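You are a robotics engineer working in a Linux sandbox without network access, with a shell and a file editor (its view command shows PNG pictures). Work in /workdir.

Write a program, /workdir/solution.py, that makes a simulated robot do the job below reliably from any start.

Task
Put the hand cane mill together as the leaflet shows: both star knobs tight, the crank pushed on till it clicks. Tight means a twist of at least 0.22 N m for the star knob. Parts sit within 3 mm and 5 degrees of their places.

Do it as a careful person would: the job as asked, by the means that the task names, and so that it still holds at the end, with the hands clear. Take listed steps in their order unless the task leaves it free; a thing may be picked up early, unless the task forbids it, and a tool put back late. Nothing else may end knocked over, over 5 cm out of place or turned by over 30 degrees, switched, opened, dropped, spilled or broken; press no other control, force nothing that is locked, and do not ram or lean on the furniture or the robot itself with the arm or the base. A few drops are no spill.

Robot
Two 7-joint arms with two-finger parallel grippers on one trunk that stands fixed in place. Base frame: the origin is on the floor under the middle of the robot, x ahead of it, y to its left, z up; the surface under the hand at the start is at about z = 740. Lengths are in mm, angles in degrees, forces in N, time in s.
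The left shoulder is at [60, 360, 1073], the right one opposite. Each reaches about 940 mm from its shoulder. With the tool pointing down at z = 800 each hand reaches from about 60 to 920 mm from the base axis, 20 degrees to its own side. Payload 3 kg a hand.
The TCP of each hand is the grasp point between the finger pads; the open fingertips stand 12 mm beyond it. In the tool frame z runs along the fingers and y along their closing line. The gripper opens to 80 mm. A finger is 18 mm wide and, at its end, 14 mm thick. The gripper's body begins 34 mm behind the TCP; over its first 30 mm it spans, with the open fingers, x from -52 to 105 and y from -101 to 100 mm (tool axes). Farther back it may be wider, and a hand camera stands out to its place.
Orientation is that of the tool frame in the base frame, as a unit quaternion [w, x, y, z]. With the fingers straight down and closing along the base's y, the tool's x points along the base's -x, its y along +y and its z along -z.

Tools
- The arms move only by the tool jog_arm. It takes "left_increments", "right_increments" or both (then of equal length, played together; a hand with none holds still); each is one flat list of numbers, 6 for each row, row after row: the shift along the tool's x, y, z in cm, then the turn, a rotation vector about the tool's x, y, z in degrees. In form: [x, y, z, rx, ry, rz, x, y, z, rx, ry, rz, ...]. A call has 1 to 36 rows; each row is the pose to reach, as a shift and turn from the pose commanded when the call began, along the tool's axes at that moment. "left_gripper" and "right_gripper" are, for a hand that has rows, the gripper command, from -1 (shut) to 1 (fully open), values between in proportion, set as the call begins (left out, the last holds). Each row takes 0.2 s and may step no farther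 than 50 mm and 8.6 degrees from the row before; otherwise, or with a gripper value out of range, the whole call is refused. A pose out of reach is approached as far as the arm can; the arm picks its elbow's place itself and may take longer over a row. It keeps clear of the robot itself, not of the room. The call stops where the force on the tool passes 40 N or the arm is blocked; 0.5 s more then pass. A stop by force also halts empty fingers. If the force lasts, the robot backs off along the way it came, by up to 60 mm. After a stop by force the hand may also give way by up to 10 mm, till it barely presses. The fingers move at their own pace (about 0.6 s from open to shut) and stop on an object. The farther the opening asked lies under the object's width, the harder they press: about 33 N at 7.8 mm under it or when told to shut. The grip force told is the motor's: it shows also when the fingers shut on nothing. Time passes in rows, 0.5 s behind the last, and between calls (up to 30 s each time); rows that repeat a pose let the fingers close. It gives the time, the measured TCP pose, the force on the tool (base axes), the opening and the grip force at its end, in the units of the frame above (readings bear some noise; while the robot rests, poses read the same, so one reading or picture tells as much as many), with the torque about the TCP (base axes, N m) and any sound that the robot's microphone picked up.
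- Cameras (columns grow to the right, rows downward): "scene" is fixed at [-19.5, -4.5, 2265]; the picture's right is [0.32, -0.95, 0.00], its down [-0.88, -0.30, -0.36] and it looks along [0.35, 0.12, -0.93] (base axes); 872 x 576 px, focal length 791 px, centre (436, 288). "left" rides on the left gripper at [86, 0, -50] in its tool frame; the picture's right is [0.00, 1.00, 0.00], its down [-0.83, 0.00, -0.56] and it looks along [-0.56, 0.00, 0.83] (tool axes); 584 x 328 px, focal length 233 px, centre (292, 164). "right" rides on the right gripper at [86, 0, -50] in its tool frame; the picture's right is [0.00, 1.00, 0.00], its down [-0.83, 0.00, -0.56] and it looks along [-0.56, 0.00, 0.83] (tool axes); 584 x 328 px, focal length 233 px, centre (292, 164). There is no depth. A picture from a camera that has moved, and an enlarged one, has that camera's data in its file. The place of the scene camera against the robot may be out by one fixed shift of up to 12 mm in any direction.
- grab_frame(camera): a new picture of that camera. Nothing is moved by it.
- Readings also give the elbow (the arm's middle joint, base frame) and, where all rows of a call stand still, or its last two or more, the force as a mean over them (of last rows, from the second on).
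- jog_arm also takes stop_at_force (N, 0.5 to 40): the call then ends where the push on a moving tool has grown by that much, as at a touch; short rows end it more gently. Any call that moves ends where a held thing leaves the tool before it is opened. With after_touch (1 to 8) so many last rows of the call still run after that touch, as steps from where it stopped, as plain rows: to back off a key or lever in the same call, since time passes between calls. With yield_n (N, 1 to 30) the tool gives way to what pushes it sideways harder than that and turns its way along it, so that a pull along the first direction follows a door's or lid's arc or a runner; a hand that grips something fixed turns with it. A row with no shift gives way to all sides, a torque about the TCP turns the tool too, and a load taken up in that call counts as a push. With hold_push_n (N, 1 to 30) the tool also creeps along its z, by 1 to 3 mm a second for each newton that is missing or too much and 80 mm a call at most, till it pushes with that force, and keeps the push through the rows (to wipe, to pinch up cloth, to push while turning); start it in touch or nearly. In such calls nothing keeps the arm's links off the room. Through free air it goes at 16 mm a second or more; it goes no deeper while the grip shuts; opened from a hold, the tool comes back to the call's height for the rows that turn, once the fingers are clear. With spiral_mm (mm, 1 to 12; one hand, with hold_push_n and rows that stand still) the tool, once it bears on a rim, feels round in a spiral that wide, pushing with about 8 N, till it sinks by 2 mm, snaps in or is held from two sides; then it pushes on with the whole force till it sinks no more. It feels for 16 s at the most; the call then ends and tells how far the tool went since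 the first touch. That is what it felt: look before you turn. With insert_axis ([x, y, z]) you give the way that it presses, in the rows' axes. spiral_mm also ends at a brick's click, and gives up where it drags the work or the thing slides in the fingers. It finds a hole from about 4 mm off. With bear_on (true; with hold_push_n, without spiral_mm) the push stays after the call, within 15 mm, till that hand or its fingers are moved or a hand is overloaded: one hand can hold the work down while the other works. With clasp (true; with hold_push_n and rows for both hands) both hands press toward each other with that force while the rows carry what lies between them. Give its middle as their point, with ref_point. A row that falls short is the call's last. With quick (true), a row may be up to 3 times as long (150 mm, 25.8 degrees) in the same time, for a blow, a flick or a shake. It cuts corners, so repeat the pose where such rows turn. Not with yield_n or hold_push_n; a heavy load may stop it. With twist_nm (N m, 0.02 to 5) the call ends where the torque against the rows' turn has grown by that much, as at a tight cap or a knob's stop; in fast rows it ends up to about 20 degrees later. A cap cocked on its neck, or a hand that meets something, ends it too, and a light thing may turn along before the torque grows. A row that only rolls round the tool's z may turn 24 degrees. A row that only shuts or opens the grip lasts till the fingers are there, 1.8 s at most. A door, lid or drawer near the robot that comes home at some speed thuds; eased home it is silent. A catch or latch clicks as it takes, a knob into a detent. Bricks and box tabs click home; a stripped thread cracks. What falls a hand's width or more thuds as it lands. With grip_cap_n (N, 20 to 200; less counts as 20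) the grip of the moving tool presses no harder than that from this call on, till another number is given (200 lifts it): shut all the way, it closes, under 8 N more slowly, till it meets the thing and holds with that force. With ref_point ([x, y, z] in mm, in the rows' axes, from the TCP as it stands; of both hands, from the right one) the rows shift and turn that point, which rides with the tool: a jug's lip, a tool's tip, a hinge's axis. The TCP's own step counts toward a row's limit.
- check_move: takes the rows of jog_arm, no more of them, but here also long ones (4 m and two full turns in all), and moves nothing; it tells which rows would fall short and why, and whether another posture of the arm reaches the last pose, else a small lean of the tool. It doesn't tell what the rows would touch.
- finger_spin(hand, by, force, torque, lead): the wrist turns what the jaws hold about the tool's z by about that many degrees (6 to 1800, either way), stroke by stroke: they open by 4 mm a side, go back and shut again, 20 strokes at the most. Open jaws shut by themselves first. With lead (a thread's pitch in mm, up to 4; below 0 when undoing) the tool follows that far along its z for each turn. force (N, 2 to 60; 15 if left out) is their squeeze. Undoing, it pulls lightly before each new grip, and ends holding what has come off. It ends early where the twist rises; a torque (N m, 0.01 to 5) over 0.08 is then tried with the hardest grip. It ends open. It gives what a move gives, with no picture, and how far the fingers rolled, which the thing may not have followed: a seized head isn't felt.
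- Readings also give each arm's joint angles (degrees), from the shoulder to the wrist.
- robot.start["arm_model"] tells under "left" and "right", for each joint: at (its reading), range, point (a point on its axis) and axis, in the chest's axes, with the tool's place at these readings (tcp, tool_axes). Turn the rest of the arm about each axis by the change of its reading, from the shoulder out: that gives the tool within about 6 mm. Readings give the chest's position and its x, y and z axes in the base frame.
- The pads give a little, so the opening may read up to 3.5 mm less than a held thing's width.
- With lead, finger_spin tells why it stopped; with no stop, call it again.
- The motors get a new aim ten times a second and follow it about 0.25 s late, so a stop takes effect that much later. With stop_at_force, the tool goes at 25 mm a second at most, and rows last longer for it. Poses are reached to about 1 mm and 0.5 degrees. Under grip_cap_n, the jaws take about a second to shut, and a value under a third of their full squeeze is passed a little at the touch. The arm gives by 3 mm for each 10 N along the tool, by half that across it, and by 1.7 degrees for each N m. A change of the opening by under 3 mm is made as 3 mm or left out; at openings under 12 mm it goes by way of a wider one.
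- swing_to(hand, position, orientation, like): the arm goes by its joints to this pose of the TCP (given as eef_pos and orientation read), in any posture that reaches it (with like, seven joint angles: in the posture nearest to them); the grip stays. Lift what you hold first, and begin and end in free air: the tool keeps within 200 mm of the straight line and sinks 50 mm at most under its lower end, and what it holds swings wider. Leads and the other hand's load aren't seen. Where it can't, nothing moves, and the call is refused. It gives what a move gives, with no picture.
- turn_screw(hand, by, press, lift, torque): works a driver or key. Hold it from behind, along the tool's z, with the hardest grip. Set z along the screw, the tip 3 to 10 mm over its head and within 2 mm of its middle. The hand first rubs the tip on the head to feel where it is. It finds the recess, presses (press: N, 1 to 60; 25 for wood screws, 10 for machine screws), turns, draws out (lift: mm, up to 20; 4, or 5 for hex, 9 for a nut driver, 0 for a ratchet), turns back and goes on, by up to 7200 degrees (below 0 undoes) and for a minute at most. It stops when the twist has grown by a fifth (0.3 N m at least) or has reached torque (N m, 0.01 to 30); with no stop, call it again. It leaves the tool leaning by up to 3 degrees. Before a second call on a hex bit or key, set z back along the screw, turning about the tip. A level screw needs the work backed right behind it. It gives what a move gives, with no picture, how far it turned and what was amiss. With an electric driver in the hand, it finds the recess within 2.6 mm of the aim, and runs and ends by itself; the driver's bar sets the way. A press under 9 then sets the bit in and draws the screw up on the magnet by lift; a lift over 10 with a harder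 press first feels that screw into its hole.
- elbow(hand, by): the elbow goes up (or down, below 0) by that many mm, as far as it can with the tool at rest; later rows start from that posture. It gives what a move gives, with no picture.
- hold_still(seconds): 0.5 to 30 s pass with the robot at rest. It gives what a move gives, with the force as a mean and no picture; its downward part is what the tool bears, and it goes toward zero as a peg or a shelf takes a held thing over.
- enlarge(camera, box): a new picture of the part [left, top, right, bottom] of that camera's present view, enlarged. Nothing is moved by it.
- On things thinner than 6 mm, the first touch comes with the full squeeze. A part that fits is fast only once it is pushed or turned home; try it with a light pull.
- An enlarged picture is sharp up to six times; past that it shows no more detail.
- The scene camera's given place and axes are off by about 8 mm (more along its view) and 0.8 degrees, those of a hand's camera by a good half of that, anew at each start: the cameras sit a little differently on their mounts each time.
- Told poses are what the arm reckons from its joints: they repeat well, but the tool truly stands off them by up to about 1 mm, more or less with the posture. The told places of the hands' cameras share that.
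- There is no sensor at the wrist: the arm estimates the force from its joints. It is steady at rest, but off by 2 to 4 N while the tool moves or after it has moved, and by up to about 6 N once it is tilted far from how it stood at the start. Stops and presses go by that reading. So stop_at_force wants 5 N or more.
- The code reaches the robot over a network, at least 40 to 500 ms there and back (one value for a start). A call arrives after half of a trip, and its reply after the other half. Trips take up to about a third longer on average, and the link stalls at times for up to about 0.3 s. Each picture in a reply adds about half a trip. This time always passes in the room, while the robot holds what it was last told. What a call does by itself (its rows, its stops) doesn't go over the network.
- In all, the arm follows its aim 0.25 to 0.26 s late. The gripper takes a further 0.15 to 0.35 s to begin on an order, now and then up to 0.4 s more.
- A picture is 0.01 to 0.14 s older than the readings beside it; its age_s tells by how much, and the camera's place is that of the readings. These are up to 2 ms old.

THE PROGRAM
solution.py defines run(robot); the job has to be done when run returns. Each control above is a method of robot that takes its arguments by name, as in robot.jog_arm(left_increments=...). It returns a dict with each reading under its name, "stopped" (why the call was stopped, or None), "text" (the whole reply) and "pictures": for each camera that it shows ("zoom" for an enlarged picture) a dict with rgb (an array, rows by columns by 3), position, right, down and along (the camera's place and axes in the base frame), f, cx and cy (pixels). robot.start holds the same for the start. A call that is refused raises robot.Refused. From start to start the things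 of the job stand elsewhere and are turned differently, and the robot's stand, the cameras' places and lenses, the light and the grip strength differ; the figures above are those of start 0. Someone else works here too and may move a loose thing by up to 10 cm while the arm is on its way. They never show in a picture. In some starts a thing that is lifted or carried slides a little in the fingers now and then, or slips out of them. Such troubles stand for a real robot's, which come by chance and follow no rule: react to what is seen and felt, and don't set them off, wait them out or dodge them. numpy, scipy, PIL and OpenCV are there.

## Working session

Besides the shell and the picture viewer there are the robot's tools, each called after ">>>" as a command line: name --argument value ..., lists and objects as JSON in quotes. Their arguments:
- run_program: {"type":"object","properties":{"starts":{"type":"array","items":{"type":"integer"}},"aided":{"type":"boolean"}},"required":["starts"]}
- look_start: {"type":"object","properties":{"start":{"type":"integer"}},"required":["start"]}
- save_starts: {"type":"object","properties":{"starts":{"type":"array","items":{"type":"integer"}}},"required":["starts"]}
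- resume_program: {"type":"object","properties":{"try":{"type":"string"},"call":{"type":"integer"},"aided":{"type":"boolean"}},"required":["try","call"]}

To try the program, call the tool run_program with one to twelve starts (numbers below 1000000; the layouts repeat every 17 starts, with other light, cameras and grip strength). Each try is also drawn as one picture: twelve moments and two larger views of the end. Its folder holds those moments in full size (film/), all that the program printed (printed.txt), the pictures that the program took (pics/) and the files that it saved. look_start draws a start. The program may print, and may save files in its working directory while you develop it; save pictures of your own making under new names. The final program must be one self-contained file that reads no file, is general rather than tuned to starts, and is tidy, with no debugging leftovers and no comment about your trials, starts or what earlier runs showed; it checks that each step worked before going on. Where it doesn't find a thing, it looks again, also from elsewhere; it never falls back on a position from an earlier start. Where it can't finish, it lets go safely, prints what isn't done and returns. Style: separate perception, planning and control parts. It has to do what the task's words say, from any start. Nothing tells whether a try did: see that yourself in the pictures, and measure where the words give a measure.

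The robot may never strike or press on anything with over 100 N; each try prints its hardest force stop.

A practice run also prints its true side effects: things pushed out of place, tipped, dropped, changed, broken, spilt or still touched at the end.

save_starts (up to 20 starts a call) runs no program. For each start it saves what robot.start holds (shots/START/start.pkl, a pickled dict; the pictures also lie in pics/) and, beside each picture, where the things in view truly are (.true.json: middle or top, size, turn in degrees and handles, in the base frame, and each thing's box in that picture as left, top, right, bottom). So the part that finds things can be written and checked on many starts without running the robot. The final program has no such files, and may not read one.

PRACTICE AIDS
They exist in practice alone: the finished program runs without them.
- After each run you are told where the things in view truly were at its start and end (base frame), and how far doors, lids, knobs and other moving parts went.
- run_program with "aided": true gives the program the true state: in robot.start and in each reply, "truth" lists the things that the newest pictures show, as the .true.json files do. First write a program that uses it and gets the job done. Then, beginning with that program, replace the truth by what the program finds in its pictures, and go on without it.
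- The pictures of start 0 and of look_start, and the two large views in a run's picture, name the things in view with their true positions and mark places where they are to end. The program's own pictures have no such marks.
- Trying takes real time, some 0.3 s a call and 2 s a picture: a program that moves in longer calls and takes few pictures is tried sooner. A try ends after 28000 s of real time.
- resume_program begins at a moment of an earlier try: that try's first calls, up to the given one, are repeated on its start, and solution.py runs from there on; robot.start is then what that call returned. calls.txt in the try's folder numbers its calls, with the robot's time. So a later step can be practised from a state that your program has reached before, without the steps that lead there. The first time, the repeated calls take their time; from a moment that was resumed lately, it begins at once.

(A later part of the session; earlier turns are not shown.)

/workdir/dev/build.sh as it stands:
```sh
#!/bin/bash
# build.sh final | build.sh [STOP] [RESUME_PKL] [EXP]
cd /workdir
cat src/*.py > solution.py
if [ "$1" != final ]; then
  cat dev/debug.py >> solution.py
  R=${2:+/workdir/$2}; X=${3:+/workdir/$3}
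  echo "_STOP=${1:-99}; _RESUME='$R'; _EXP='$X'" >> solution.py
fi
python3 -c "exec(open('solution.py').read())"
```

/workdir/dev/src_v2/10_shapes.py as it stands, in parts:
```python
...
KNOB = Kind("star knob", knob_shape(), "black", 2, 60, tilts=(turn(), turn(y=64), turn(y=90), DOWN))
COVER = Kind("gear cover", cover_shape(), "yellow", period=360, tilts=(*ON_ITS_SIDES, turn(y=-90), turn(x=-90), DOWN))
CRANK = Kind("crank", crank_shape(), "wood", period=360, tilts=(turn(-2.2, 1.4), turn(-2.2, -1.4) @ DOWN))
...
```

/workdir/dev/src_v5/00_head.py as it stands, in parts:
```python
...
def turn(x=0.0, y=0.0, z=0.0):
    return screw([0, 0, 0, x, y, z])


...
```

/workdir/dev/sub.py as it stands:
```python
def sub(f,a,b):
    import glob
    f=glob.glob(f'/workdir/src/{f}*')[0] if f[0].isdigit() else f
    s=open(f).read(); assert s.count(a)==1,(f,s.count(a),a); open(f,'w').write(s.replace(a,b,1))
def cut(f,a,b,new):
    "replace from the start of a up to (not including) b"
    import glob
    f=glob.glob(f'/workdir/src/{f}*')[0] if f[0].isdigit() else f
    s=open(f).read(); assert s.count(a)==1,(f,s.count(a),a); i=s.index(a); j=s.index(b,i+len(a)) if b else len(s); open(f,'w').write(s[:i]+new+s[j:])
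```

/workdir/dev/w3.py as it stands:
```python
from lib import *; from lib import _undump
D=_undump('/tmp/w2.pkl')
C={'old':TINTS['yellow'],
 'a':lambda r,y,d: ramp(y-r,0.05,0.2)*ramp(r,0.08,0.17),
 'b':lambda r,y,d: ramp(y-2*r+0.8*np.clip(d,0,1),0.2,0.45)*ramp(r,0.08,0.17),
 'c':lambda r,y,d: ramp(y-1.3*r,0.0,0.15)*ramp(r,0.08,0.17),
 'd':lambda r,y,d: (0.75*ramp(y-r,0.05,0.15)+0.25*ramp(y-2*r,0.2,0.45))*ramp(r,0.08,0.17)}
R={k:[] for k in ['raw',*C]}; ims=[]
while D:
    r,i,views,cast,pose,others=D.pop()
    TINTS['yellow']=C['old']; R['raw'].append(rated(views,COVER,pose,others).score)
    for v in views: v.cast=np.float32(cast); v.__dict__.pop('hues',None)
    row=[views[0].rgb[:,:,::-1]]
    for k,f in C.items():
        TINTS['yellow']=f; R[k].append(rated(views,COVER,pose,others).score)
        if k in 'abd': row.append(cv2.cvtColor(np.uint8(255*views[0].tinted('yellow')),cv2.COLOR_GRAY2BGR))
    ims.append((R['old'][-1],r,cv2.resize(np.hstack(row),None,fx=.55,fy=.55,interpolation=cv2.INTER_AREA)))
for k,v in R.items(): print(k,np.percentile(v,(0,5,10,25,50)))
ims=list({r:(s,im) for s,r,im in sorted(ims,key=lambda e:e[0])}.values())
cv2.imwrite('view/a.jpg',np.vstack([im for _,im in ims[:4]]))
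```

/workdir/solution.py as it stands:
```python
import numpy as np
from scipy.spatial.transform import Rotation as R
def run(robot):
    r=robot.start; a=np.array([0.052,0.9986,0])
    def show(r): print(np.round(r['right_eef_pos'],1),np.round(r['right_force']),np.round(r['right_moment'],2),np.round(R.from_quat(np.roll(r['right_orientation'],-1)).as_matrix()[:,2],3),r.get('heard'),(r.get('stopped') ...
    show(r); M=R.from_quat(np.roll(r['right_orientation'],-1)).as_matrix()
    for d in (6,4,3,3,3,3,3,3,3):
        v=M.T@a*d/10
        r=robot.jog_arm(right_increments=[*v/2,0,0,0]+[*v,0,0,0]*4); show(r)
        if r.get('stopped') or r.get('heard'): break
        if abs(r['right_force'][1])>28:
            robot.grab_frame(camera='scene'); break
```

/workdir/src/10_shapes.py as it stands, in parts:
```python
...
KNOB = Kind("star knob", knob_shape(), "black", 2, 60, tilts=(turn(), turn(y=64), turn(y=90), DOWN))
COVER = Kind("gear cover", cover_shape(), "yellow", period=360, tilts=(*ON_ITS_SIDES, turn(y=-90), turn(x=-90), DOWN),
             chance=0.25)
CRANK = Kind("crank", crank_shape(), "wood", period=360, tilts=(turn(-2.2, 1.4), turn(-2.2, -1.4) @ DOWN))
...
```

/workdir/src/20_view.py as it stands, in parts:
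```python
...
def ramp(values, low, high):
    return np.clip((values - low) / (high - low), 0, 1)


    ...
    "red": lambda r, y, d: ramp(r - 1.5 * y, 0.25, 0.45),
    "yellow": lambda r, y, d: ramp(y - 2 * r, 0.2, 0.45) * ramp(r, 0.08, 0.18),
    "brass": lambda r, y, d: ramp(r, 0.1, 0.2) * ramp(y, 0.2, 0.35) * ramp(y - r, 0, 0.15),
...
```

View /workdir/view/a.jpg

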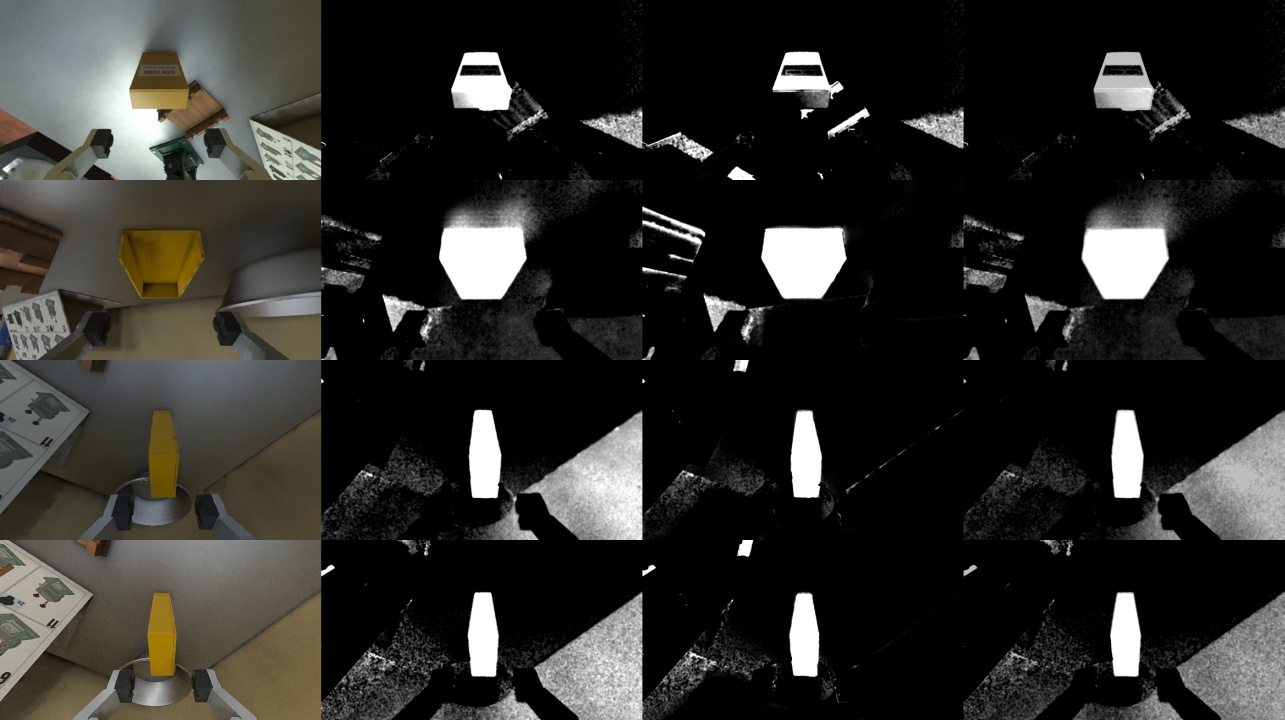

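```bash
cd /workdir && cat > /tmp/e.py <<'EOF'
from sub import *
sub('20','ramp(y - 2 * r, 0.2, 0.45) * ramp(r, 0.08, 0.18),','(0.75 * ramp(y - r, 0.05, 0.15) + 0.25 * ramp(y - 2 * r, 0.2, 0.45)) * ramp(r, 0.11, 0.19),')
sub('10','''tilts=(*ON_ITS_SIDES, turn(y=-90), turn(x=-90), DOWN),
             chance=0.25)''','''tilts=(*ON_ITS_SIDES, turn(y=-90), turn(x=-90), DOWN))''')
EOF
dev/py /tmp/e.py; (sed -i "s/^for k,v in R.items.*/print(np.percentile(R['old'],(0,2,5,10,25,50)))/" dev/w3.py; timeout 500 dev/py dev/w3.py) & 
cat > dev/marg.py <<'EOF'
import glob,re,collections,sys,numpy as np
D=collections.defaultdict(list)
for run in sys.argv[1:]:
  for f in glob.glob(f'/workdir/runs/{run}_*/log.txt'):
    for l in open(f):
        if m:=re.match(r'(inspect|identify|held|confirm) (\w+).*? (0\.\d\d) ',l):
            D[m[2],m[1]].append(float(m[3]))
for k in dict.fromkeys(k for k,_ in D):
    print(k.ljust(6),*[f"{t[:4]} {' '.join('%d'%(100*x) for x in sorted(D[k,t])[:5])} ~{100*np.median(D[k,t]):.0f} |" for t in('inspect','identify','held','confirm') if D.get((k,t))])
EOF
python3 dev/marg.py 037 038 041 043; dev/py dev/s2.py 036_0 036_22 036_25 036_30 | cut -c1-140; wait
```

```text
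juice  insp 6 48 49 49 50 ~54 | iden 45 49 52 53 56 ~52 | held 44 44 45 46 46 ~53 | conf 47 52 53 55 55 ~62 |
pulp   insp 12 15 44 46 48 ~60 | iden 51 52 53 53 55 ~53 | held 41 46 47 47 47 ~64 | conf 36 53 64 65 66 ~70 |
low    insp 0 44 52 55 56 ~67 | iden 60 68 69 69 71 ~70 | held 55 61 62 62 63 ~72 | conf 23 24 28 28 28 ~39 |
short  insp 35 36 36 39 40 ~47 | iden 33 34 35 35 35 ~41 | held 28 31 31 31 31 ~46 | conf 34 35 37 39 39 ~44 |
tall   insp 40 51 54 56 57 ~67 | iden 55 61 63 63 66 ~67 | held 61 65 66 67 68 ~75 | conf 31 31 32 33 34 ~51 |
long   insp 35 36 37 38 39 ~46 | iden 28 35 36 41 44 ~44 | held 33 41 42 42 43 ~50 | conf 35 35 38 38 38 ~43 |
pinned insp 44 49 54 56 56 ~64 | iden 47 47 56 67 68 ~70 | held 57 59 59 60 60 ~68 | conf 37 38 45 46 47 ~60 |
rubber insp 68 68 68 69 70 ~78 | iden 85 ~85 | held 49 54 57 57 57 ~69 | conf 54 54 55 55 56 ~68 |
bridge insp 53 53 53 54 56 ~63 | iden 70 73 80 ~73 | held 24 61 62 63 64 ~74 | conf 63 65 66 66 66 ~70 |
star   insp 47 48 49 50 51 ~63 | iden 65 ~65 | held 41 42 47 48 49 ~64 | conf 44 48 52 53 55 ~63 |
gear   insp 27 27 28 28 28 ~55 | iden 32 35 35 36 38 ~54 | held 30 33 36 37 37 ~51 | conf 28 35 36 36 36 ~41 |
crank  insp 33 37 43 43 44 ~54 | iden 59 59 59 60 60 ~60 | held 3 4 28 32 35 ~54 | conf 46 61 65 65 70 ~74 |
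[0.41 0.52 0.54 0.55 0.6  0.66]
036_0 scene missing [] [] err 3.5 zooms 31 12s table [193 -483] [1052 834] [('[929 668]', 174), ('[891 -353]', 140)]
036_0 left missing [] [] err 3.9 zooms 26 8s table [181 -519] [1039 835] [('[883 619]', 231), ('[886 -364]', 182), ('[475 -410]', 267)]
036_0 right missing ['long r', 'low be'] ['gear c 0.89 [0 -2 1] -180', 'pinned 0.47 [1 -1 -0] 1'] err 3.8 zooms 39 13s table [192 -471] [105
036_22 scene missing [] [] err 3.0 zooms 28 10s table [254 -502] [1138 831] [('[944 699]', 171), ('[1029 -330]', 150)]
036_22 left missing [] ['gear c 0.74 [3 3 1] 179', 'long r 0.44 [-76 -29 -0] -1', 'short  0.37 [83 31 -0] -2'] err 4.4 zooms 29 10s table [2
036_22 right missing ['long r', 'juice '] ['gear c 0.67 [1 3 1] -179', 'pinned 0.43 [1 1 -0] -1'] err 4.0 zooms 46 16s table [260 -488] [113
036_25 scene missing [] ['tall b 0.44 [-1 1 0] 1'] err 5.0 zooms 24 9s table [252 -477] [1079 820] [('[941 694]', 157), ('[976 -332]', 138)]
036_25 left missing ['rubber', 'tall b'] [] err 3.1 zooms 37 10s table [258 -466] [1079 811] [('[970 -320]', 174), ('[941 682]', 169)]
036_25 right missing ['pinned'] ['gear c 0.75 [0 9 1] 0'] err 5.5 zooms 31 8s table [256 -463] [1079 827] [('[967 -338]', 160), ('[919 168]'
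036_30 left missing ['star k'] [] err 4.7 zooms 40 10s table [178 -601] [1058 717] [('[932 551]', 169), ('[884 -454]', 179), ('[564 629]', 1
036_30 right missing ['gear c', 'rubber', 'low be', 'tall b', 'juice '] ['long r 0.25 [3 -2 -0] -0'] err 3.1 zooms 45 14s table [183 -593] [
```

```bash
cd /workdir && bash dev/build.sh && wc solution.py && awk 'length>120' solution.py; ls dev src
```

```text
  2412  13687 117163 solution.py
    "yellow": lambda r, y, d: (0.75 * ramp(y - r, 0.05, 0.15) + 0.25 * ramp(y - 2 * r, 0.2, 0.45)) * ramp(r, 0.11, 0.19),
            finishes = {PAN: self.centre, SIEVE: self.centre, KNOB: self.screw_on, COVER: self.tuck_in, CRANK: self.push_on}
                inc=kw.get(h+'_increments',[]); opt={k.replace(h+'_',''):(round(v,2) if isinstance(v,float) else v) for k,v in kw.items() if not k.endswith('increments') and k not in('hand','position','orientation','like')}
                extra={k:v for k,v in r.items() if not k.startswith(('left_','right_','chest','text','truth','pictures','time')) and 'joints allow' not in k and not k.startswith('stopped in') and name!='elbow' and v is not None}
                _log(f"  {_G.n} {_G.t:.0f}s {h[0]} {name[:5]} n{len(inc)//6}",opt or '',_v(r[h+'_eef_pos']),'F',_v(r[h+'_force'],0),'M',_v(r[h+'_moment'],2),'w',r[h+'_grip_width'],'q',_v(r[h+'_joint angles'],0),('## '+str(extra).replace('the force on the tool changed by as much as was asked','TOUCH').replace('; the commanded pose is now the measured one','').replace('''; the commanded pose now lies on the row's line, as far along as the tool got''','')) if extra else '')
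        if isinstance(o,View): return ('view',cv2.imencode('.png',o.rgb)[1],o.told,o.pose,o.focal,o.centre,o.blockers,o.clarity,o.cast)
        if isinstance(o,type) and o.__name__ in globals() and o.__module__==Shape.__module__: return ('class',o.__name__)
        v=View.__new__(View); v.rgb=cv2.imdecode(k[1],1); v.told,v.pose,v.focal,v.centre,v.blockers,v.clarity=(*k[2:],1.0)[:6]; v.cast=k[8] if len(k)>8 else np.float32([0,0]); v.size=np.array(v.rgb.shape[1::-1]); return v
    x=min(c,key=lambda x:np.linalg.norm(x['centre']-th.middle)); return f"truth-est {_v(x['centre']-th.middle)} tilt {x['tilt']}"
    print('filled',len(_G.job.filled),'cpu %.0f wall %.0f rss %d'%(_tm.process_time(),_tm.time()-t0,_rs.getrusage(0).ru_maxrss/1024))
dev:
ba0.py
build.sh
c1.py
c2.py
c3.py
c4.py
c5.py
c6.py
cov.py
ctx.sh
d1.py
d2.py
d3.py
debug.py
dims.py
dims2.py
dv.py
e1.py
e2.py
e3.py
e4.py
ev.py
fin.py
final_v5.py
hooks.py
lay0.pkl
lay1.pkl
lay10.pkl
lay11.pkl
lay2.pkl
lay3.pkl
lay4.pkl
lay5.pkl
lay6.pkl
lay7.pkl
lay8.pkl
lay9.pkl
lg.sh
lib.py
m1.py
m2.py
m3.py
marg.py
mont.py
mounts1.pkl
p1.py
p2.py
pv.py
py
s1.py
s2.py
scene0.pkl
scene1.pkl
scene10.pkl
scene11.pkl
scene2.pkl
scene3.pkl
scene4.pkl
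scene5.pkl
scene6.pkl
scene7.pkl
scene8.pkl
scene9.pkl
sl.py
src_v1
src_v2
src_v3
src_v4
src_v5
stats.py
sub.py
t.py
track.py
w1.py
w2.py
w3.py
x1.py
x2.py
x3.py
x4.py
x9.py
xlib.py

src:
00_head.py
10_shapes.py
20_view.py
30_search.py
35_scene.py
40_steps.py
45_plan.py
60_arm.py
70_job.py
```

>>> run_program --starts '[5796,8842,46,47,48,49,50,51,52,53]' --aided true

```text
start 5796: the program ran to its end; ended at 473 s after 209 calls; force stops 0; side effects: none; picture: runs/045_start5796/film.png
truly, at the start (base frame, mm): juice pan middle [466.0, 344.0, 752.0], turned 78.0 degrees; pulp sieve middle [484.0, 510.0, 750.0], turned -76.0 degrees; low bearing block middle [681.0, 25.0, 749.0], turned -70.0 degrees; tall bearing block middle [822.0, -72.0, 764.0], turned 76.0 degrees; pinned bearing block middle [435.0, 164.0, 755.0], turned 168.0 degrees; rubber buffer middle [456.0, -301.0, 748.0], turned 136.0 degrees; low bearing block middle [708.0, -80.0, 749.0], turned 96.0 degrees; tall bearing block middle [598.0, -22.0, 764.0], turned 126.0 degrees; pinned bearing block middle [721.0, -176.0, 755.0], turned -91.0 degrees; rubber buffer middle [653.0, -272.0, 748.0], turned 159.0 degrees; short roller middle [613.0, 475.0, 776.0], turned 15.0 degrees; long roller middle [697.0, 485.0, 776.0], turned 15.0 degrees; bridge plate middle [715.0, 196.0, 759.0], turned -66.0 degrees; gear cover middle [704.0, 684.0, 811.0], turned 67.0 degrees; star knob middle [595.0, -359.0, 754.0], turned 80.0 degrees; star knob middle [393.0, -5.0, 754.0], turned -143.0 degrees
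truly, at the end (base frame, mm): juice pan middle [552.0, 167.0, 762.0], turned 93.0 degrees; pulp sieve middle [552.0, 167.0, 772.0], turned -87.0 degrees; low bearing block middle [452.0, 422.0, 749.0], turned 59.0 degrees; tall bearing block middle [822.0, -72.0, 764.0], turned 76.0 degrees; pinned bearing block middle [435.0, 164.0, 755.0], turned 168.0 degrees; rubber buffer middle [456.0, -301.0, 748.0], turned 136.0 degrees; low bearing block middle [555.0, 111.0, 803.0], turned 93.0 degrees; tall bearing block middle [598.0, -22.0, 764.0], turned 126.0 degrees; pinned bearing block middle [721.0, -176.0, 755.0], turned -91.0 degrees; rubber buffer middle [653.0, -272.0, 748.0], turned 159.0 degrees; short roller middle [419.0, -149.0, 762.0], turned 37.0 degrees; long roller middle [697.0, 485.0, 776.0], turned 15.0 degrees; bridge plate middle [715.0, 196.0, 759.0], turned -66.0 degrees; gear cover middle [704.0, 684.0, 811.0], turned 67.0 degrees; star knob middle [595.0, -359.0, 754.0], turned 80.0 degrees; star knob middle [393.0, -5.0, 754.0], turned -143.0 degrees
Not fitted: low bearing block, short roller, tall bearing block, tall bearing block, long roller, pinned bearing block, pinned bearing block, rubber buffer, rubber buffer, bridge plate, star knob, star knob, gear cover, crank.
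EXC TypeError("can't multiply sequence by non-int of type 'numpy.bool'")
filled 3 cpu 40 wall 406 rss 216

start 8842: the program ran to its end; ended at 1848 s after 773 calls; force stops 0; side effects: none; picture: runs/045_start8842/film.png
truly, at the start (base frame, mm): juice pan middle [449.0, 291.0, 752.0], turned -43.0 degrees; pulp sieve middle [651.0, 596.0, 750.0], turned -52.0 degrees; low bearing block middle [603.0, -355.0, 749.0], turned 16.0 degrees; tall bearing block middle [651.0, -267.0, 764.0], turned 83.0 degrees; pinned bearing block middle [822.0, -10.0, 755.0], turned -27.0 degrees; rubber buffer middle [659.0, -16.0, 748.0], turned -142.0 degrees; low bearing block middle [650.0, 30.0, 749.0], turned -103.0 degrees; tall bearing block middle [898.0, -185.0, 764.0], turned 166.0 degrees; pinned bearing block middle [498.0, -24.0, 755.0], turned -165.0 degrees; rubber buffer middle [730.0, -140.0, 748.0], turned 179.0 degrees; short roller middle [726.0, 360.0, 776.0], turned 4.0 degrees; long roller middle [811.0, 354.0, 776.0], turned 4.0 degrees; bridge plate middle [796.0, 120.0, 759.0], turned -70.0 degrees; gear cover middle [861.0, 562.0, 811.0], turned -56.0 degrees; star knob middle [690.0, -78.0, 754.0], turned -124.0 degrees; star knob middle [385.0, -149.0, 754.0], turned 118.0 degrees
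truly, at the end (base frame, mm): juice pan middle [613.0, 169.0, 762.0], turned -93.0 degrees; pulp sieve middle [613.0, 168.0, 772.0], turned -93.0 degrees; tall bearing block middle [611.0, 111.0, 836.0], turned 87.0 degrees; pinned bearing block middle [617.0, 228.0, 876.0], turned 87.0 degrees; rubber buffer middle [617.0, 228.0, 887.0], turned 178.0 degrees; short roller middle [615.0, 180.0, 812.0], turned -3.0 degrees; long roller middle [614.0, 167.0, 861.0], turned 177.0 degrees; bridge plate middle [614.0, 169.0, 901.0], turned -93.0 degrees; gear cover middle [619.0, 262.0, 821.0], turned -93.0 degrees; star knob middle [590.0, 113.0, 920.0], turned -141.0 degrees; star knob middle [638.0, 227.0, 920.0], turned 158.0 degrees; crank middle [608.0, 43.0, 817.0], turned 173.0 degrees
The mill is put together.
filled 17 cpu 80 wall 1469 rss 181

start 46: the program ran to its end; ended at 1265 s after 559 calls; force stops 0; side effects: none; picture: runs/045_start46/film.png
truly, at the start (base frame, mm): juice pan middle [501.0, 329.0, 752.0], turned -150.0 degrees; pulp sieve middle [585.0, 648.0, 750.0], turned -110.0 degrees; low bearing block middle [807.0, -242.0, 749.0], turned -158.0 degrees; tall bearing block middle [402.0, 71.0, 764.0], turned 46.0 degrees; pinned bearing block middle [716.0, -170.0, 755.0], turned -172.0 degrees; rubber buffer middle [553.0, -379.0, 748.0], turned 32.0 degrees; low bearing block middle [522.0, -199.0, 749.0], turned -28.0 degrees; tall bearing block middle [499.0, -127.0, 764.0], turned -150.0 degrees; pinned bearing block middle [452.0, -20.0, 755.0], turned -88.0 degrees; rubber buffer middle [551.0, -315.0, 748.0], turned 133.0 degrees; short roller middle [634.0, 429.0, 776.0], turned -4.0 degrees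; long roller middle [717.0, 410.0, 776.0], turned -4.0 degrees; bridge plate middle [706.0, 28.0, 759.0], turned -115.0 degrees; gear cover middle [790.0, 350.0, 811.0], turned -2.0 degrees; star knob middle [425.0, -281.0, 754.0], turned -104.0 degrees; star knob middle [416.0, -90.0, 754.0], turned 121.0 degrees
truly, at the end (base frame, mm): juice pan middle [553.0, 112.0, 762.0], turned 92.0 degrees; pulp sieve middle [553.0, 112.0, 772.0], turned 92.0 degrees; tall bearing block middle [552.0, 171.0, 836.0], turned 91.0 degrees; rubber buffer middle [551.0, 171.0, 887.0], turned 124.0 degrees; tall bearing block middle [555.0, 54.0, 836.0], turned -88.0 degrees; pinned bearing block middle [552.0, 171.0, 876.0], turned 91.0 degrees; short roller middle [553.0, 123.0, 812.0], turned 1.0 degrees; long roller middle [553.0, 111.0, 861.0], turned -179.0 degrees; bridge plate middle [554.0, 112.0, 901.0], turned -89.0 degrees; gear cover middle [551.0, 205.0, 821.0], turned -89.0 degrees; star knob middle [533.0, 54.0, 920.0], turned -78.0 degrees; star knob middle [573.0, 171.0, 920.0], turned 168.0 degrees; crank middle [557.0, -13.0, 817.0], turned 2.0 degrees
The mill is put together.
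filled 17 cpu 72 wall 1114 rss 216

start 47: the program ran to its end; ended at 1569 s after 684 calls; force stops 0; side effects: none; picture: runs/045_start47/film.png
truly, at the start (base frame, mm): juice pan middle [414.0, 269.0, 752.0], turned -110.0 degrees; pulp sieve middle [524.0, 557.0, 750.0], turned -109.0 degrees; low bearing block middle [407.0, -380.0, 749.0], turned 155.0 degrees; tall bearing block middle [508.0, -318.0, 764.0], turned 133.0 degrees; pinned bearing block middle [710.0, -59.0, 755.0], turned -171.0 degrees; rubber buffer middle [773.0, -371.0, 748.0], turned -1.0 degrees; low bearing block middle [619.0, -66.0, 749.0], turned -69.0 degrees; tall bearing block middle [416.0, -295.0, 764.0], turned -125.0 degrees; pinned bearing block middle [352.0, 65.0, 755.0], turned -173.0 degrees; rubber buffer middle [472.0, -380.0, 748.0], turned -83.0 degrees; short roller middle [627.0, 377.0, 776.0], turned 17.0 degrees; long roller middle [711.0, 389.0, 776.0], turned 17.0 degrees; bridge plate middle [688.0, 102.0, 759.0], turned -78.0 degrees; gear cover middle [641.0, 560.0, 811.0], turned -5.0 degrees; star knob middle [389.0, -102.0, 754.0], turned -178.0 degrees; star knob middle [775.0, -299.0, 754.0], turned -74.0 degrees
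truly, at the end (base frame, mm): juice pan middle [549.0, 89.0, 762.0], turned -95.0 degrees; pulp sieve middle [550.0, 88.0, 772.0], turned -95.0 degrees; pinned bearing block middle [553.0, 146.0, 876.0], turned -94.0 degrees; tall bearing block middle [545.0, 30.0, 836.0], turned -94.0 degrees; rubber buffer middle [553.0, 146.0, 887.0], turned -12.0 degrees; short roller middle [549.0, 98.0, 812.0], turned -4.0 degrees; long roller middle [549.0, 85.0, 861.0], turned 176.0 degrees; bridge plate middle [548.0, 87.0, 901.0], turned -94.0 degrees; gear cover middle [555.0, 180.0, 821.0], turned -94.0 degrees; star knob middle [524.0, 31.0, 920.0], turned 168.0 degrees; star knob middle [574.0, 144.0, 920.0], turned 34.0 degrees; crank middle [541.0, -40.0, 817.0], turned -2.0 degrees
The mill is put together.
filled 17 cpu 61 wall 1280 rss 181

start 48: the program ran to its end; ended at 1323 s after 618 calls; force stops 0; side effects: none; picture: runs/045_start48/film.png
truly, at the start (base frame, mm): juice pan middle [410.0, 290.0, 752.0], turned -122.0 degrees; low bearing block middle [497.0, 79.0, 749.0], turned -152.0 degrees; tall bearing block middle [849.0, -83.0, 764.0], turned -91.0 degrees; pinned bearing block middle [777.0, 47.0, 755.0], turned -176.0 degrees; rubber buffer middle [490.0, 191.0, 748.0], turned 152.0 degrees; low bearing block middle [502.0, -58.0, 749.0], turned -3.0 degrees; tall bearing block middle [680.0, 59.0, 764.0], turned 14.0 degrees; pinned bearing block middle [390.0, 111.0, 755.0], turned -161.0 degrees; rubber buffer middle [674.0, 129.0, 748.0], turned 52.0 degrees; short roller middle [637.0, 508.0, 776.0], turned -9.0 degrees; long roller middle [718.0, 482.0, 776.0], turned -9.0 degrees; bridge plate middle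 [755.0, 226.0, 759.0], turned -101.0 degrees; gear cover middle [800.0, 656.0, 811.0], turned 34.0 degrees; star knob middle [577.0, 71.0, 754.0], turned 137.0 degrees; star knob middle [601.0, -292.0, 754.0], turned -112.0 degrees; crank middle [686.0, -137.0, 753.0], turned 26.0 degrees
truly, at the end (base frame, mm): juice pan middle [580.0, 233.0, 762.0], turned -87.0 degrees; pulp sieve middle [581.0, 233.0, 772.0], turned 93.0 degrees; tall bearing block middle [576.0, 292.0, 836.0], turned 94.0 degrees; pinned bearing block middle [577.0, 292.0, 876.0], turned 94.0 degrees; rubber buffer middle [577.0, 292.0, 887.0], turned 144.0 degrees; tall bearing block middle [584.0, 176.0, 836.0], turned 94.0 degrees; short roller middle [580.0, 244.0, 812.0], turned 3.0 degrees; long roller middle [580.0, 231.0, 861.0], turned -176.0 degrees; bridge plate middle [581.0, 233.0, 901.0], turned -86.0 degrees; gear cover middle [574.0, 326.0, 821.0], turned -86.0 degrees; star knob middle [563.0, 174.0, 920.0], turned 173.0 degrees; star knob middle [598.0, 293.0, 920.0], turned 163.0 degrees; crank middle [589.0, 107.0, 817.0], turned 11.0 degrees
The mill is put together.
filled 17 cpu 81 wall 1174 rss 213

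start 49: the program ran to its end; ended at 1383 s after 567 calls; force stops 0; side effects: none; picture: runs/045_start49/film.png
truly, at the start (base frame, mm): juice pan middle [463.0, 275.0, 752.0], turned 17.0 degrees; pulp sieve middle [478.0, 526.0, 750.0], turned -120.0 degrees; low bearing block middle [718.0, 139.0, 749.0], turned 67.0 degrees; tall bearing block middle [675.0, 36.0, 764.0], turned -3.0 degrees; pinned bearing block middle [865.0, 225.0, 755.0], turned 16.0 degrees; rubber buffer middle [507.0, -330.0, 748.0], turned -33.0 degrees; low bearing block middle [725.0, -47.0, 749.0], turned 37.0 degrees; tall bearing block middle [586.0, -8.0, 764.0], turned 124.0 degrees; pinned bearing block middle [500.0, 48.0, 755.0], turned -91.0 degrees; rubber buffer middle [825.0, -124.0, 748.0], turned 73.0 degrees; short roller middle [716.0, 403.0, 776.0], turned -1.0 degrees; long roller middle [799.0, 389.0, 776.0], turned -1.0 degrees; bridge plate middle [777.0, 80.0, 759.0], turned -96.0 degrees; gear cover middle [838.0, 571.0, 811.0], turned -144.0 degrees; star knob middle [405.0, 124.0, 754.0], turned 3.0 degrees; star knob middle [705.0, -106.0, 754.0], turned -10.0 degrees
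truly, at the end (base frame, mm): juice pan middle [623.0, 154.0, 762.0], turned -95.0 degrees; pulp sieve middle [623.0, 154.0, 772.0], turned -95.0 degrees; pinned bearing block middle [629.0, 213.0, 876.0], turned -96.0 degrees; rubber buffer middle [629.0, 213.0, 887.0], turned -136.0 degrees; short roller middle [624.0, 165.0, 812.0], turned -6.0 degrees; long roller middle [623.0, 152.0, 861.0], turned 174.0 degrees; bridge plate middle [623.0, 154.0, 901.0], turned -96.0 degrees; gear cover middle [632.0, 247.0, 821.0], turned -95.0 degrees; star knob middle [597.0, 99.0, 920.0], turned -21.0 degrees; star knob middle [650.0, 211.0, 920.0], turned -28.0 degrees; crank middle [612.0, 28.0, 817.0], turned -4.0 degrees
The mill is put together.
filled 17 cpu 66 wall 1212 rss 215

start 50: the program ran to its end; ended at 1623 s after 684 calls; force stops 0; side effects: none; picture: runs/045_start50/film.png
truly, at the start (base frame, mm): juice pan middle [466.0, 344.0, 752.0], turned 78.0 degrees; pulp sieve middle [484.0, 510.0, 750.0], turned -76.0 degrees; low bearing block middle [681.0, 25.0, 749.0], turned -70.0 degrees; tall bearing block middle [822.0, -72.0, 764.0], turned 76.0 degrees; pinned bearing block middle [435.0, 164.0, 755.0], turned 168.0 degrees; rubber buffer middle [456.0, -301.0, 748.0], turned 136.0 degrees; low bearing block middle [708.0, -80.0, 749.0], turned 96.0 degrees; tall bearing block middle [598.0, -22.0, 764.0], turned 126.0 degrees; pinned bearing block middle [721.0, -176.0, 755.0], turned -91.0 degrees; rubber buffer middle [653.0, -272.0, 748.0], turned 159.0 degrees; short roller middle [613.0, 475.0, 776.0], turned 15.0 degrees; long roller middle [697.0, 485.0, 776.0], turned 15.0 degrees; bridge plate middle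 [715.0, 196.0, 759.0], turned -66.0 degrees; gear cover middle [704.0, 684.0, 811.0], turned 67.0 degrees; star knob middle [595.0, -359.0, 754.0], turned 80.0 degrees; star knob middle [393.0, -5.0, 754.0], turned -143.0 degrees
truly, at the end (base frame, mm): juice pan middle [552.0, 171.0, 762.0], turned 93.0 degrees; pulp sieve middle [553.0, 171.0, 772.0], turned -87.0 degrees; short roller middle [552.0, 179.0, 812.0], turned 2.0 degrees; long roller middle [552.0, 167.0, 861.0], turned -177.0 degrees; bridge plate middle [553.0, 169.0, 901.0], turned -87.0 degrees; gear cover middle [547.0, 261.0, 821.0], turned -87.0 degrees; star knob middle [534.0, 109.0, 920.0], turned 109.0 degrees; star knob middle [571.0, 227.0, 920.0], turned -135.0 degrees; crank middle [558.0, 43.0, 817.0], turned -179.0 degrees
The mill is put together.
filled 17 cpu 98 wall 1395 rss 213

start 51: the program ran to its end; ended at 1321 s after 583 calls; force stops 0; side effects: none; picture: runs/045_start51/film.png
truly, at the start (base frame, mm): juice pan middle [355.0, 92.0, 752.0], turned -100.0 degrees; pulp sieve middle [699.0, 691.0, 750.0], turned 119.0 degrees; low bearing block middle [416.0, 286.0, 749.0], turned -148.0 degrees; tall bearing block middle [520.0, 62.0, 764.0], turned -121.0 degrees; pinned bearing block middle [437.0, -145.0, 755.0], turned -140.0 degrees; rubber buffer middle [770.0, -267.0, 748.0], turned 6.0 degrees; low bearing block middle [690.0, -298.0, 749.0], turned 11.0 degrees; tall bearing block middle [511.0, -70.0, 764.0], turned -82.0 degrees; pinned bearing block middle [672.0, 2.0, 755.0], turned -128.0 degrees; rubber buffer middle [711.0, -63.0, 748.0], turned -178.0 degrees; short roller middle [658.0, 440.0, 776.0], turned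 11.0 degrees; long roller middle [743.0, 443.0, 776.0], turned 11.0 degrees; bridge plate middle [709.0, 127.0, 759.0], turned -102.0 degrees; gear cover middle [389.0, 418.0, 811.0], turned 13.0 degrees; star knob middle [542.0, -226.0, 754.0], turned 87.0 degrees; star knob middle [594.0, 35.0, 754.0], turned -92.0 degrees
truly, at the end (base frame, mm): juice pan middle [549.0, 204.0, 762.0], turned -93.0 degrees; pulp sieve middle [550.0, 203.0, 772.0], turned 87.0 degrees; short roller middle [551.0, 214.0, 812.0], turned -3.0 degrees; long roller middle [550.0, 201.0, 861.0], turned 177.0 degrees; bridge plate middle [550.0, 204.0, 901.0], turned -93.0 degrees; gear cover middle [555.0, 296.0, 821.0], turned -93.0 degrees; star knob middle [574.0, 261.0, 920.0], turned 157.0 degrees; star knob middle [526.0, 147.0, 920.0], turned -139.0 degrees; crank middle [543.0, 77.0, 817.0], turned 2.0 degrees
The mill is put together.
filled 17 cpu 79 wall 1188 rss 214

start 52: the program ran to its end; ended at 1371 s after 568 calls; force stops 0; side effects: none; picture: runs/045_start52/film.png
truly, at the start (base frame, mm): juice pan middle [342.0, 282.0, 752.0], turned 118.0 degrees; pulp sieve middle [375.0, 444.0, 750.0], turned 60.0 degrees; low bearing block middle [634.0, -34.0, 749.0], turned -81.0 degrees; tall bearing block middle [492.0, -130.0, 764.0], turned 108.0 degrees; pinned bearing block middle [411.0, 114.0, 755.0], turned -169.0 degrees; rubber buffer middle [546.0, -139.0, 748.0], turned 92.0 degrees; low bearing block middle [507.0, -20.0, 749.0], turned -120.0 degrees; tall bearing block middle [608.0, -118.0, 764.0], turned -156.0 degrees; pinned bearing block middle [506.0, -353.0, 755.0], turned 80.0 degrees; rubber buffer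 middle [821.0, -197.0, 748.0], turned -139.0 degrees; short roller middle [532.0, 328.0, 776.0], turned -4.0 degrees; long roller middle [615.0, 309.0, 776.0], turned -4.0 degrees; bridge plate middle [688.0, 80.0, 759.0], turned -88.0 degrees; gear cover middle [722.0, 432.0, 811.0], turned -164.0 degrees; star knob middle [427.0, -407.0, 754.0], turned -103.0 degrees; star knob middle [701.0, -171.0, 754.0], turned -49.0 degrees
truly, at the end (base frame, mm): juice pan middle [526.0, 81.0, 762.0], turned 91.0 degrees; pulp sieve middle [526.0, 81.0, 772.0], turned -89.0 degrees; tall bearing block middle [528.0, 24.0, 836.0], turned -89.0 degrees; pinned bearing block middle [527.0, 140.0, 876.0], turned 91.0 degrees; tall bearing block middle [527.0, 140.0, 836.0], turned -89.0 degrees; rubber buffer middle [526.0, 140.0, 887.0], turned -19.0 degrees; short roller middle [528.0, 92.0, 812.0], turned 1.0 degrees; long roller middle [527.0, 79.0, 861.0], turned -179.0 degrees; bridge plate middle [527.0, 82.0, 901.0], turned -89.0 degrees; gear cover middle [526.0, 174.0, 821.0], turned -89.0 degrees; star knob middle [507.0, 23.0, 920.0], turned -81.0 degrees; star knob middle [548.0, 140.0, 920.0], turned -17.0 degrees; crank middle [530.0, -46.0, 817.0], turned 2.0 degrees
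The mill is put together.
filled 17 cpu 80 wall 1180 rss 214

start 53: the program ran to its end; ended at 439 s after 258 calls; force stops 0; side effects: none; picture: runs/045_start53/film.png
truly, at the start (base frame, mm): juice pan middle [449.0, 291.0, 752.0], turned -43.0 degrees; pulp sieve middle [651.0, 596.0, 750.0], turned -52.0 degrees; low bearing block middle [603.0, -355.0, 749.0], turned 16.0 degrees; tall bearing block middle [651.0, -267.0, 764.0], turned 83.0 degrees; pinned bearing block middle [822.0, -10.0, 755.0], turned -27.0 degrees; rubber buffer middle [659.0, -16.0, 748.0], turned -142.0 degrees; low bearing block middle [650.0, 30.0, 749.0], turned -103.0 degrees; tall bearing block middle [898.0, -185.0, 764.0], turned 166.0 degrees; pinned bearing block middle [498.0, -24.0, 755.0], turned -165.0 degrees; rubber buffer middle [730.0, -140.0, 748.0], turned 179.0 degrees; short roller middle [726.0, 360.0, 776.0], turned 4.0 degrees; long roller middle [811.0, 354.0, 776.0], turned 4.0 degrees; bridge plate middle [796.0, 120.0, 759.0], turned -70.0 degrees; gear cover middle [861.0, 562.0, 811.0], turned -56.0 degrees; star knob middle [690.0, -78.0, 754.0], turned -124.0 degrees; star knob middle [385.0, -149.0, 754.0], turned 118.0 degrees
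truly, at the end (base frame, mm): juice pan middle [613.0, 169.0, 762.0], turned -93.0 degrees; pulp sieve middle [614.0, 169.0, 772.0], turned -93.0 degrees; low bearing block middle [611.0, 112.0, 803.0], turned -93.0 degrees; tall bearing block middle [611.0, 112.0, 836.0], turned 87.0 degrees; pinned bearing block middle [822.0, -10.0, 755.0], turned -27.0 degrees; rubber buffer middle [659.0, -16.0, 748.0], turned -142.0 degrees; low bearing block middle [617.0, 228.0, 803.0], turned 87.0 degrees; tall bearing block middle [541.0, -180.0, 764.0], turned -60.0 degrees; pinned bearing block middle [498.0, -24.0, 755.0], turned -165.0 degrees; rubber buffer middle [730.0, -140.0, 748.0], turned 179.0 degrees; short roller middle [614.0, 181.0, 812.0], turned -3.0 degrees; long roller middle [811.0, 354.0, 776.0], turned 4.0 degrees; bridge plate middle [796.0, 120.0, 759.0], turned -70.0 degrees; gear cover middle [861.0, 562.0, 811.0], turned -56.0 degrees; star knob middle [690.0, -78.0, 754.0], turned -124.0 degrees; star knob middle [385.0, -149.0, 754.0], turned 118.0 degrees
Not fitted: tall bearing block, long roller, pinned bearing block, pinned bearing block, rubber buffer, rubber buffer, bridge plate, star knob, star knob, gear cover, crank.
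EXC TypeError("can't multiply sequence by non-int of type 'numpy.bool'")
filled 6 cpu 35 wall 412 rss 207
```

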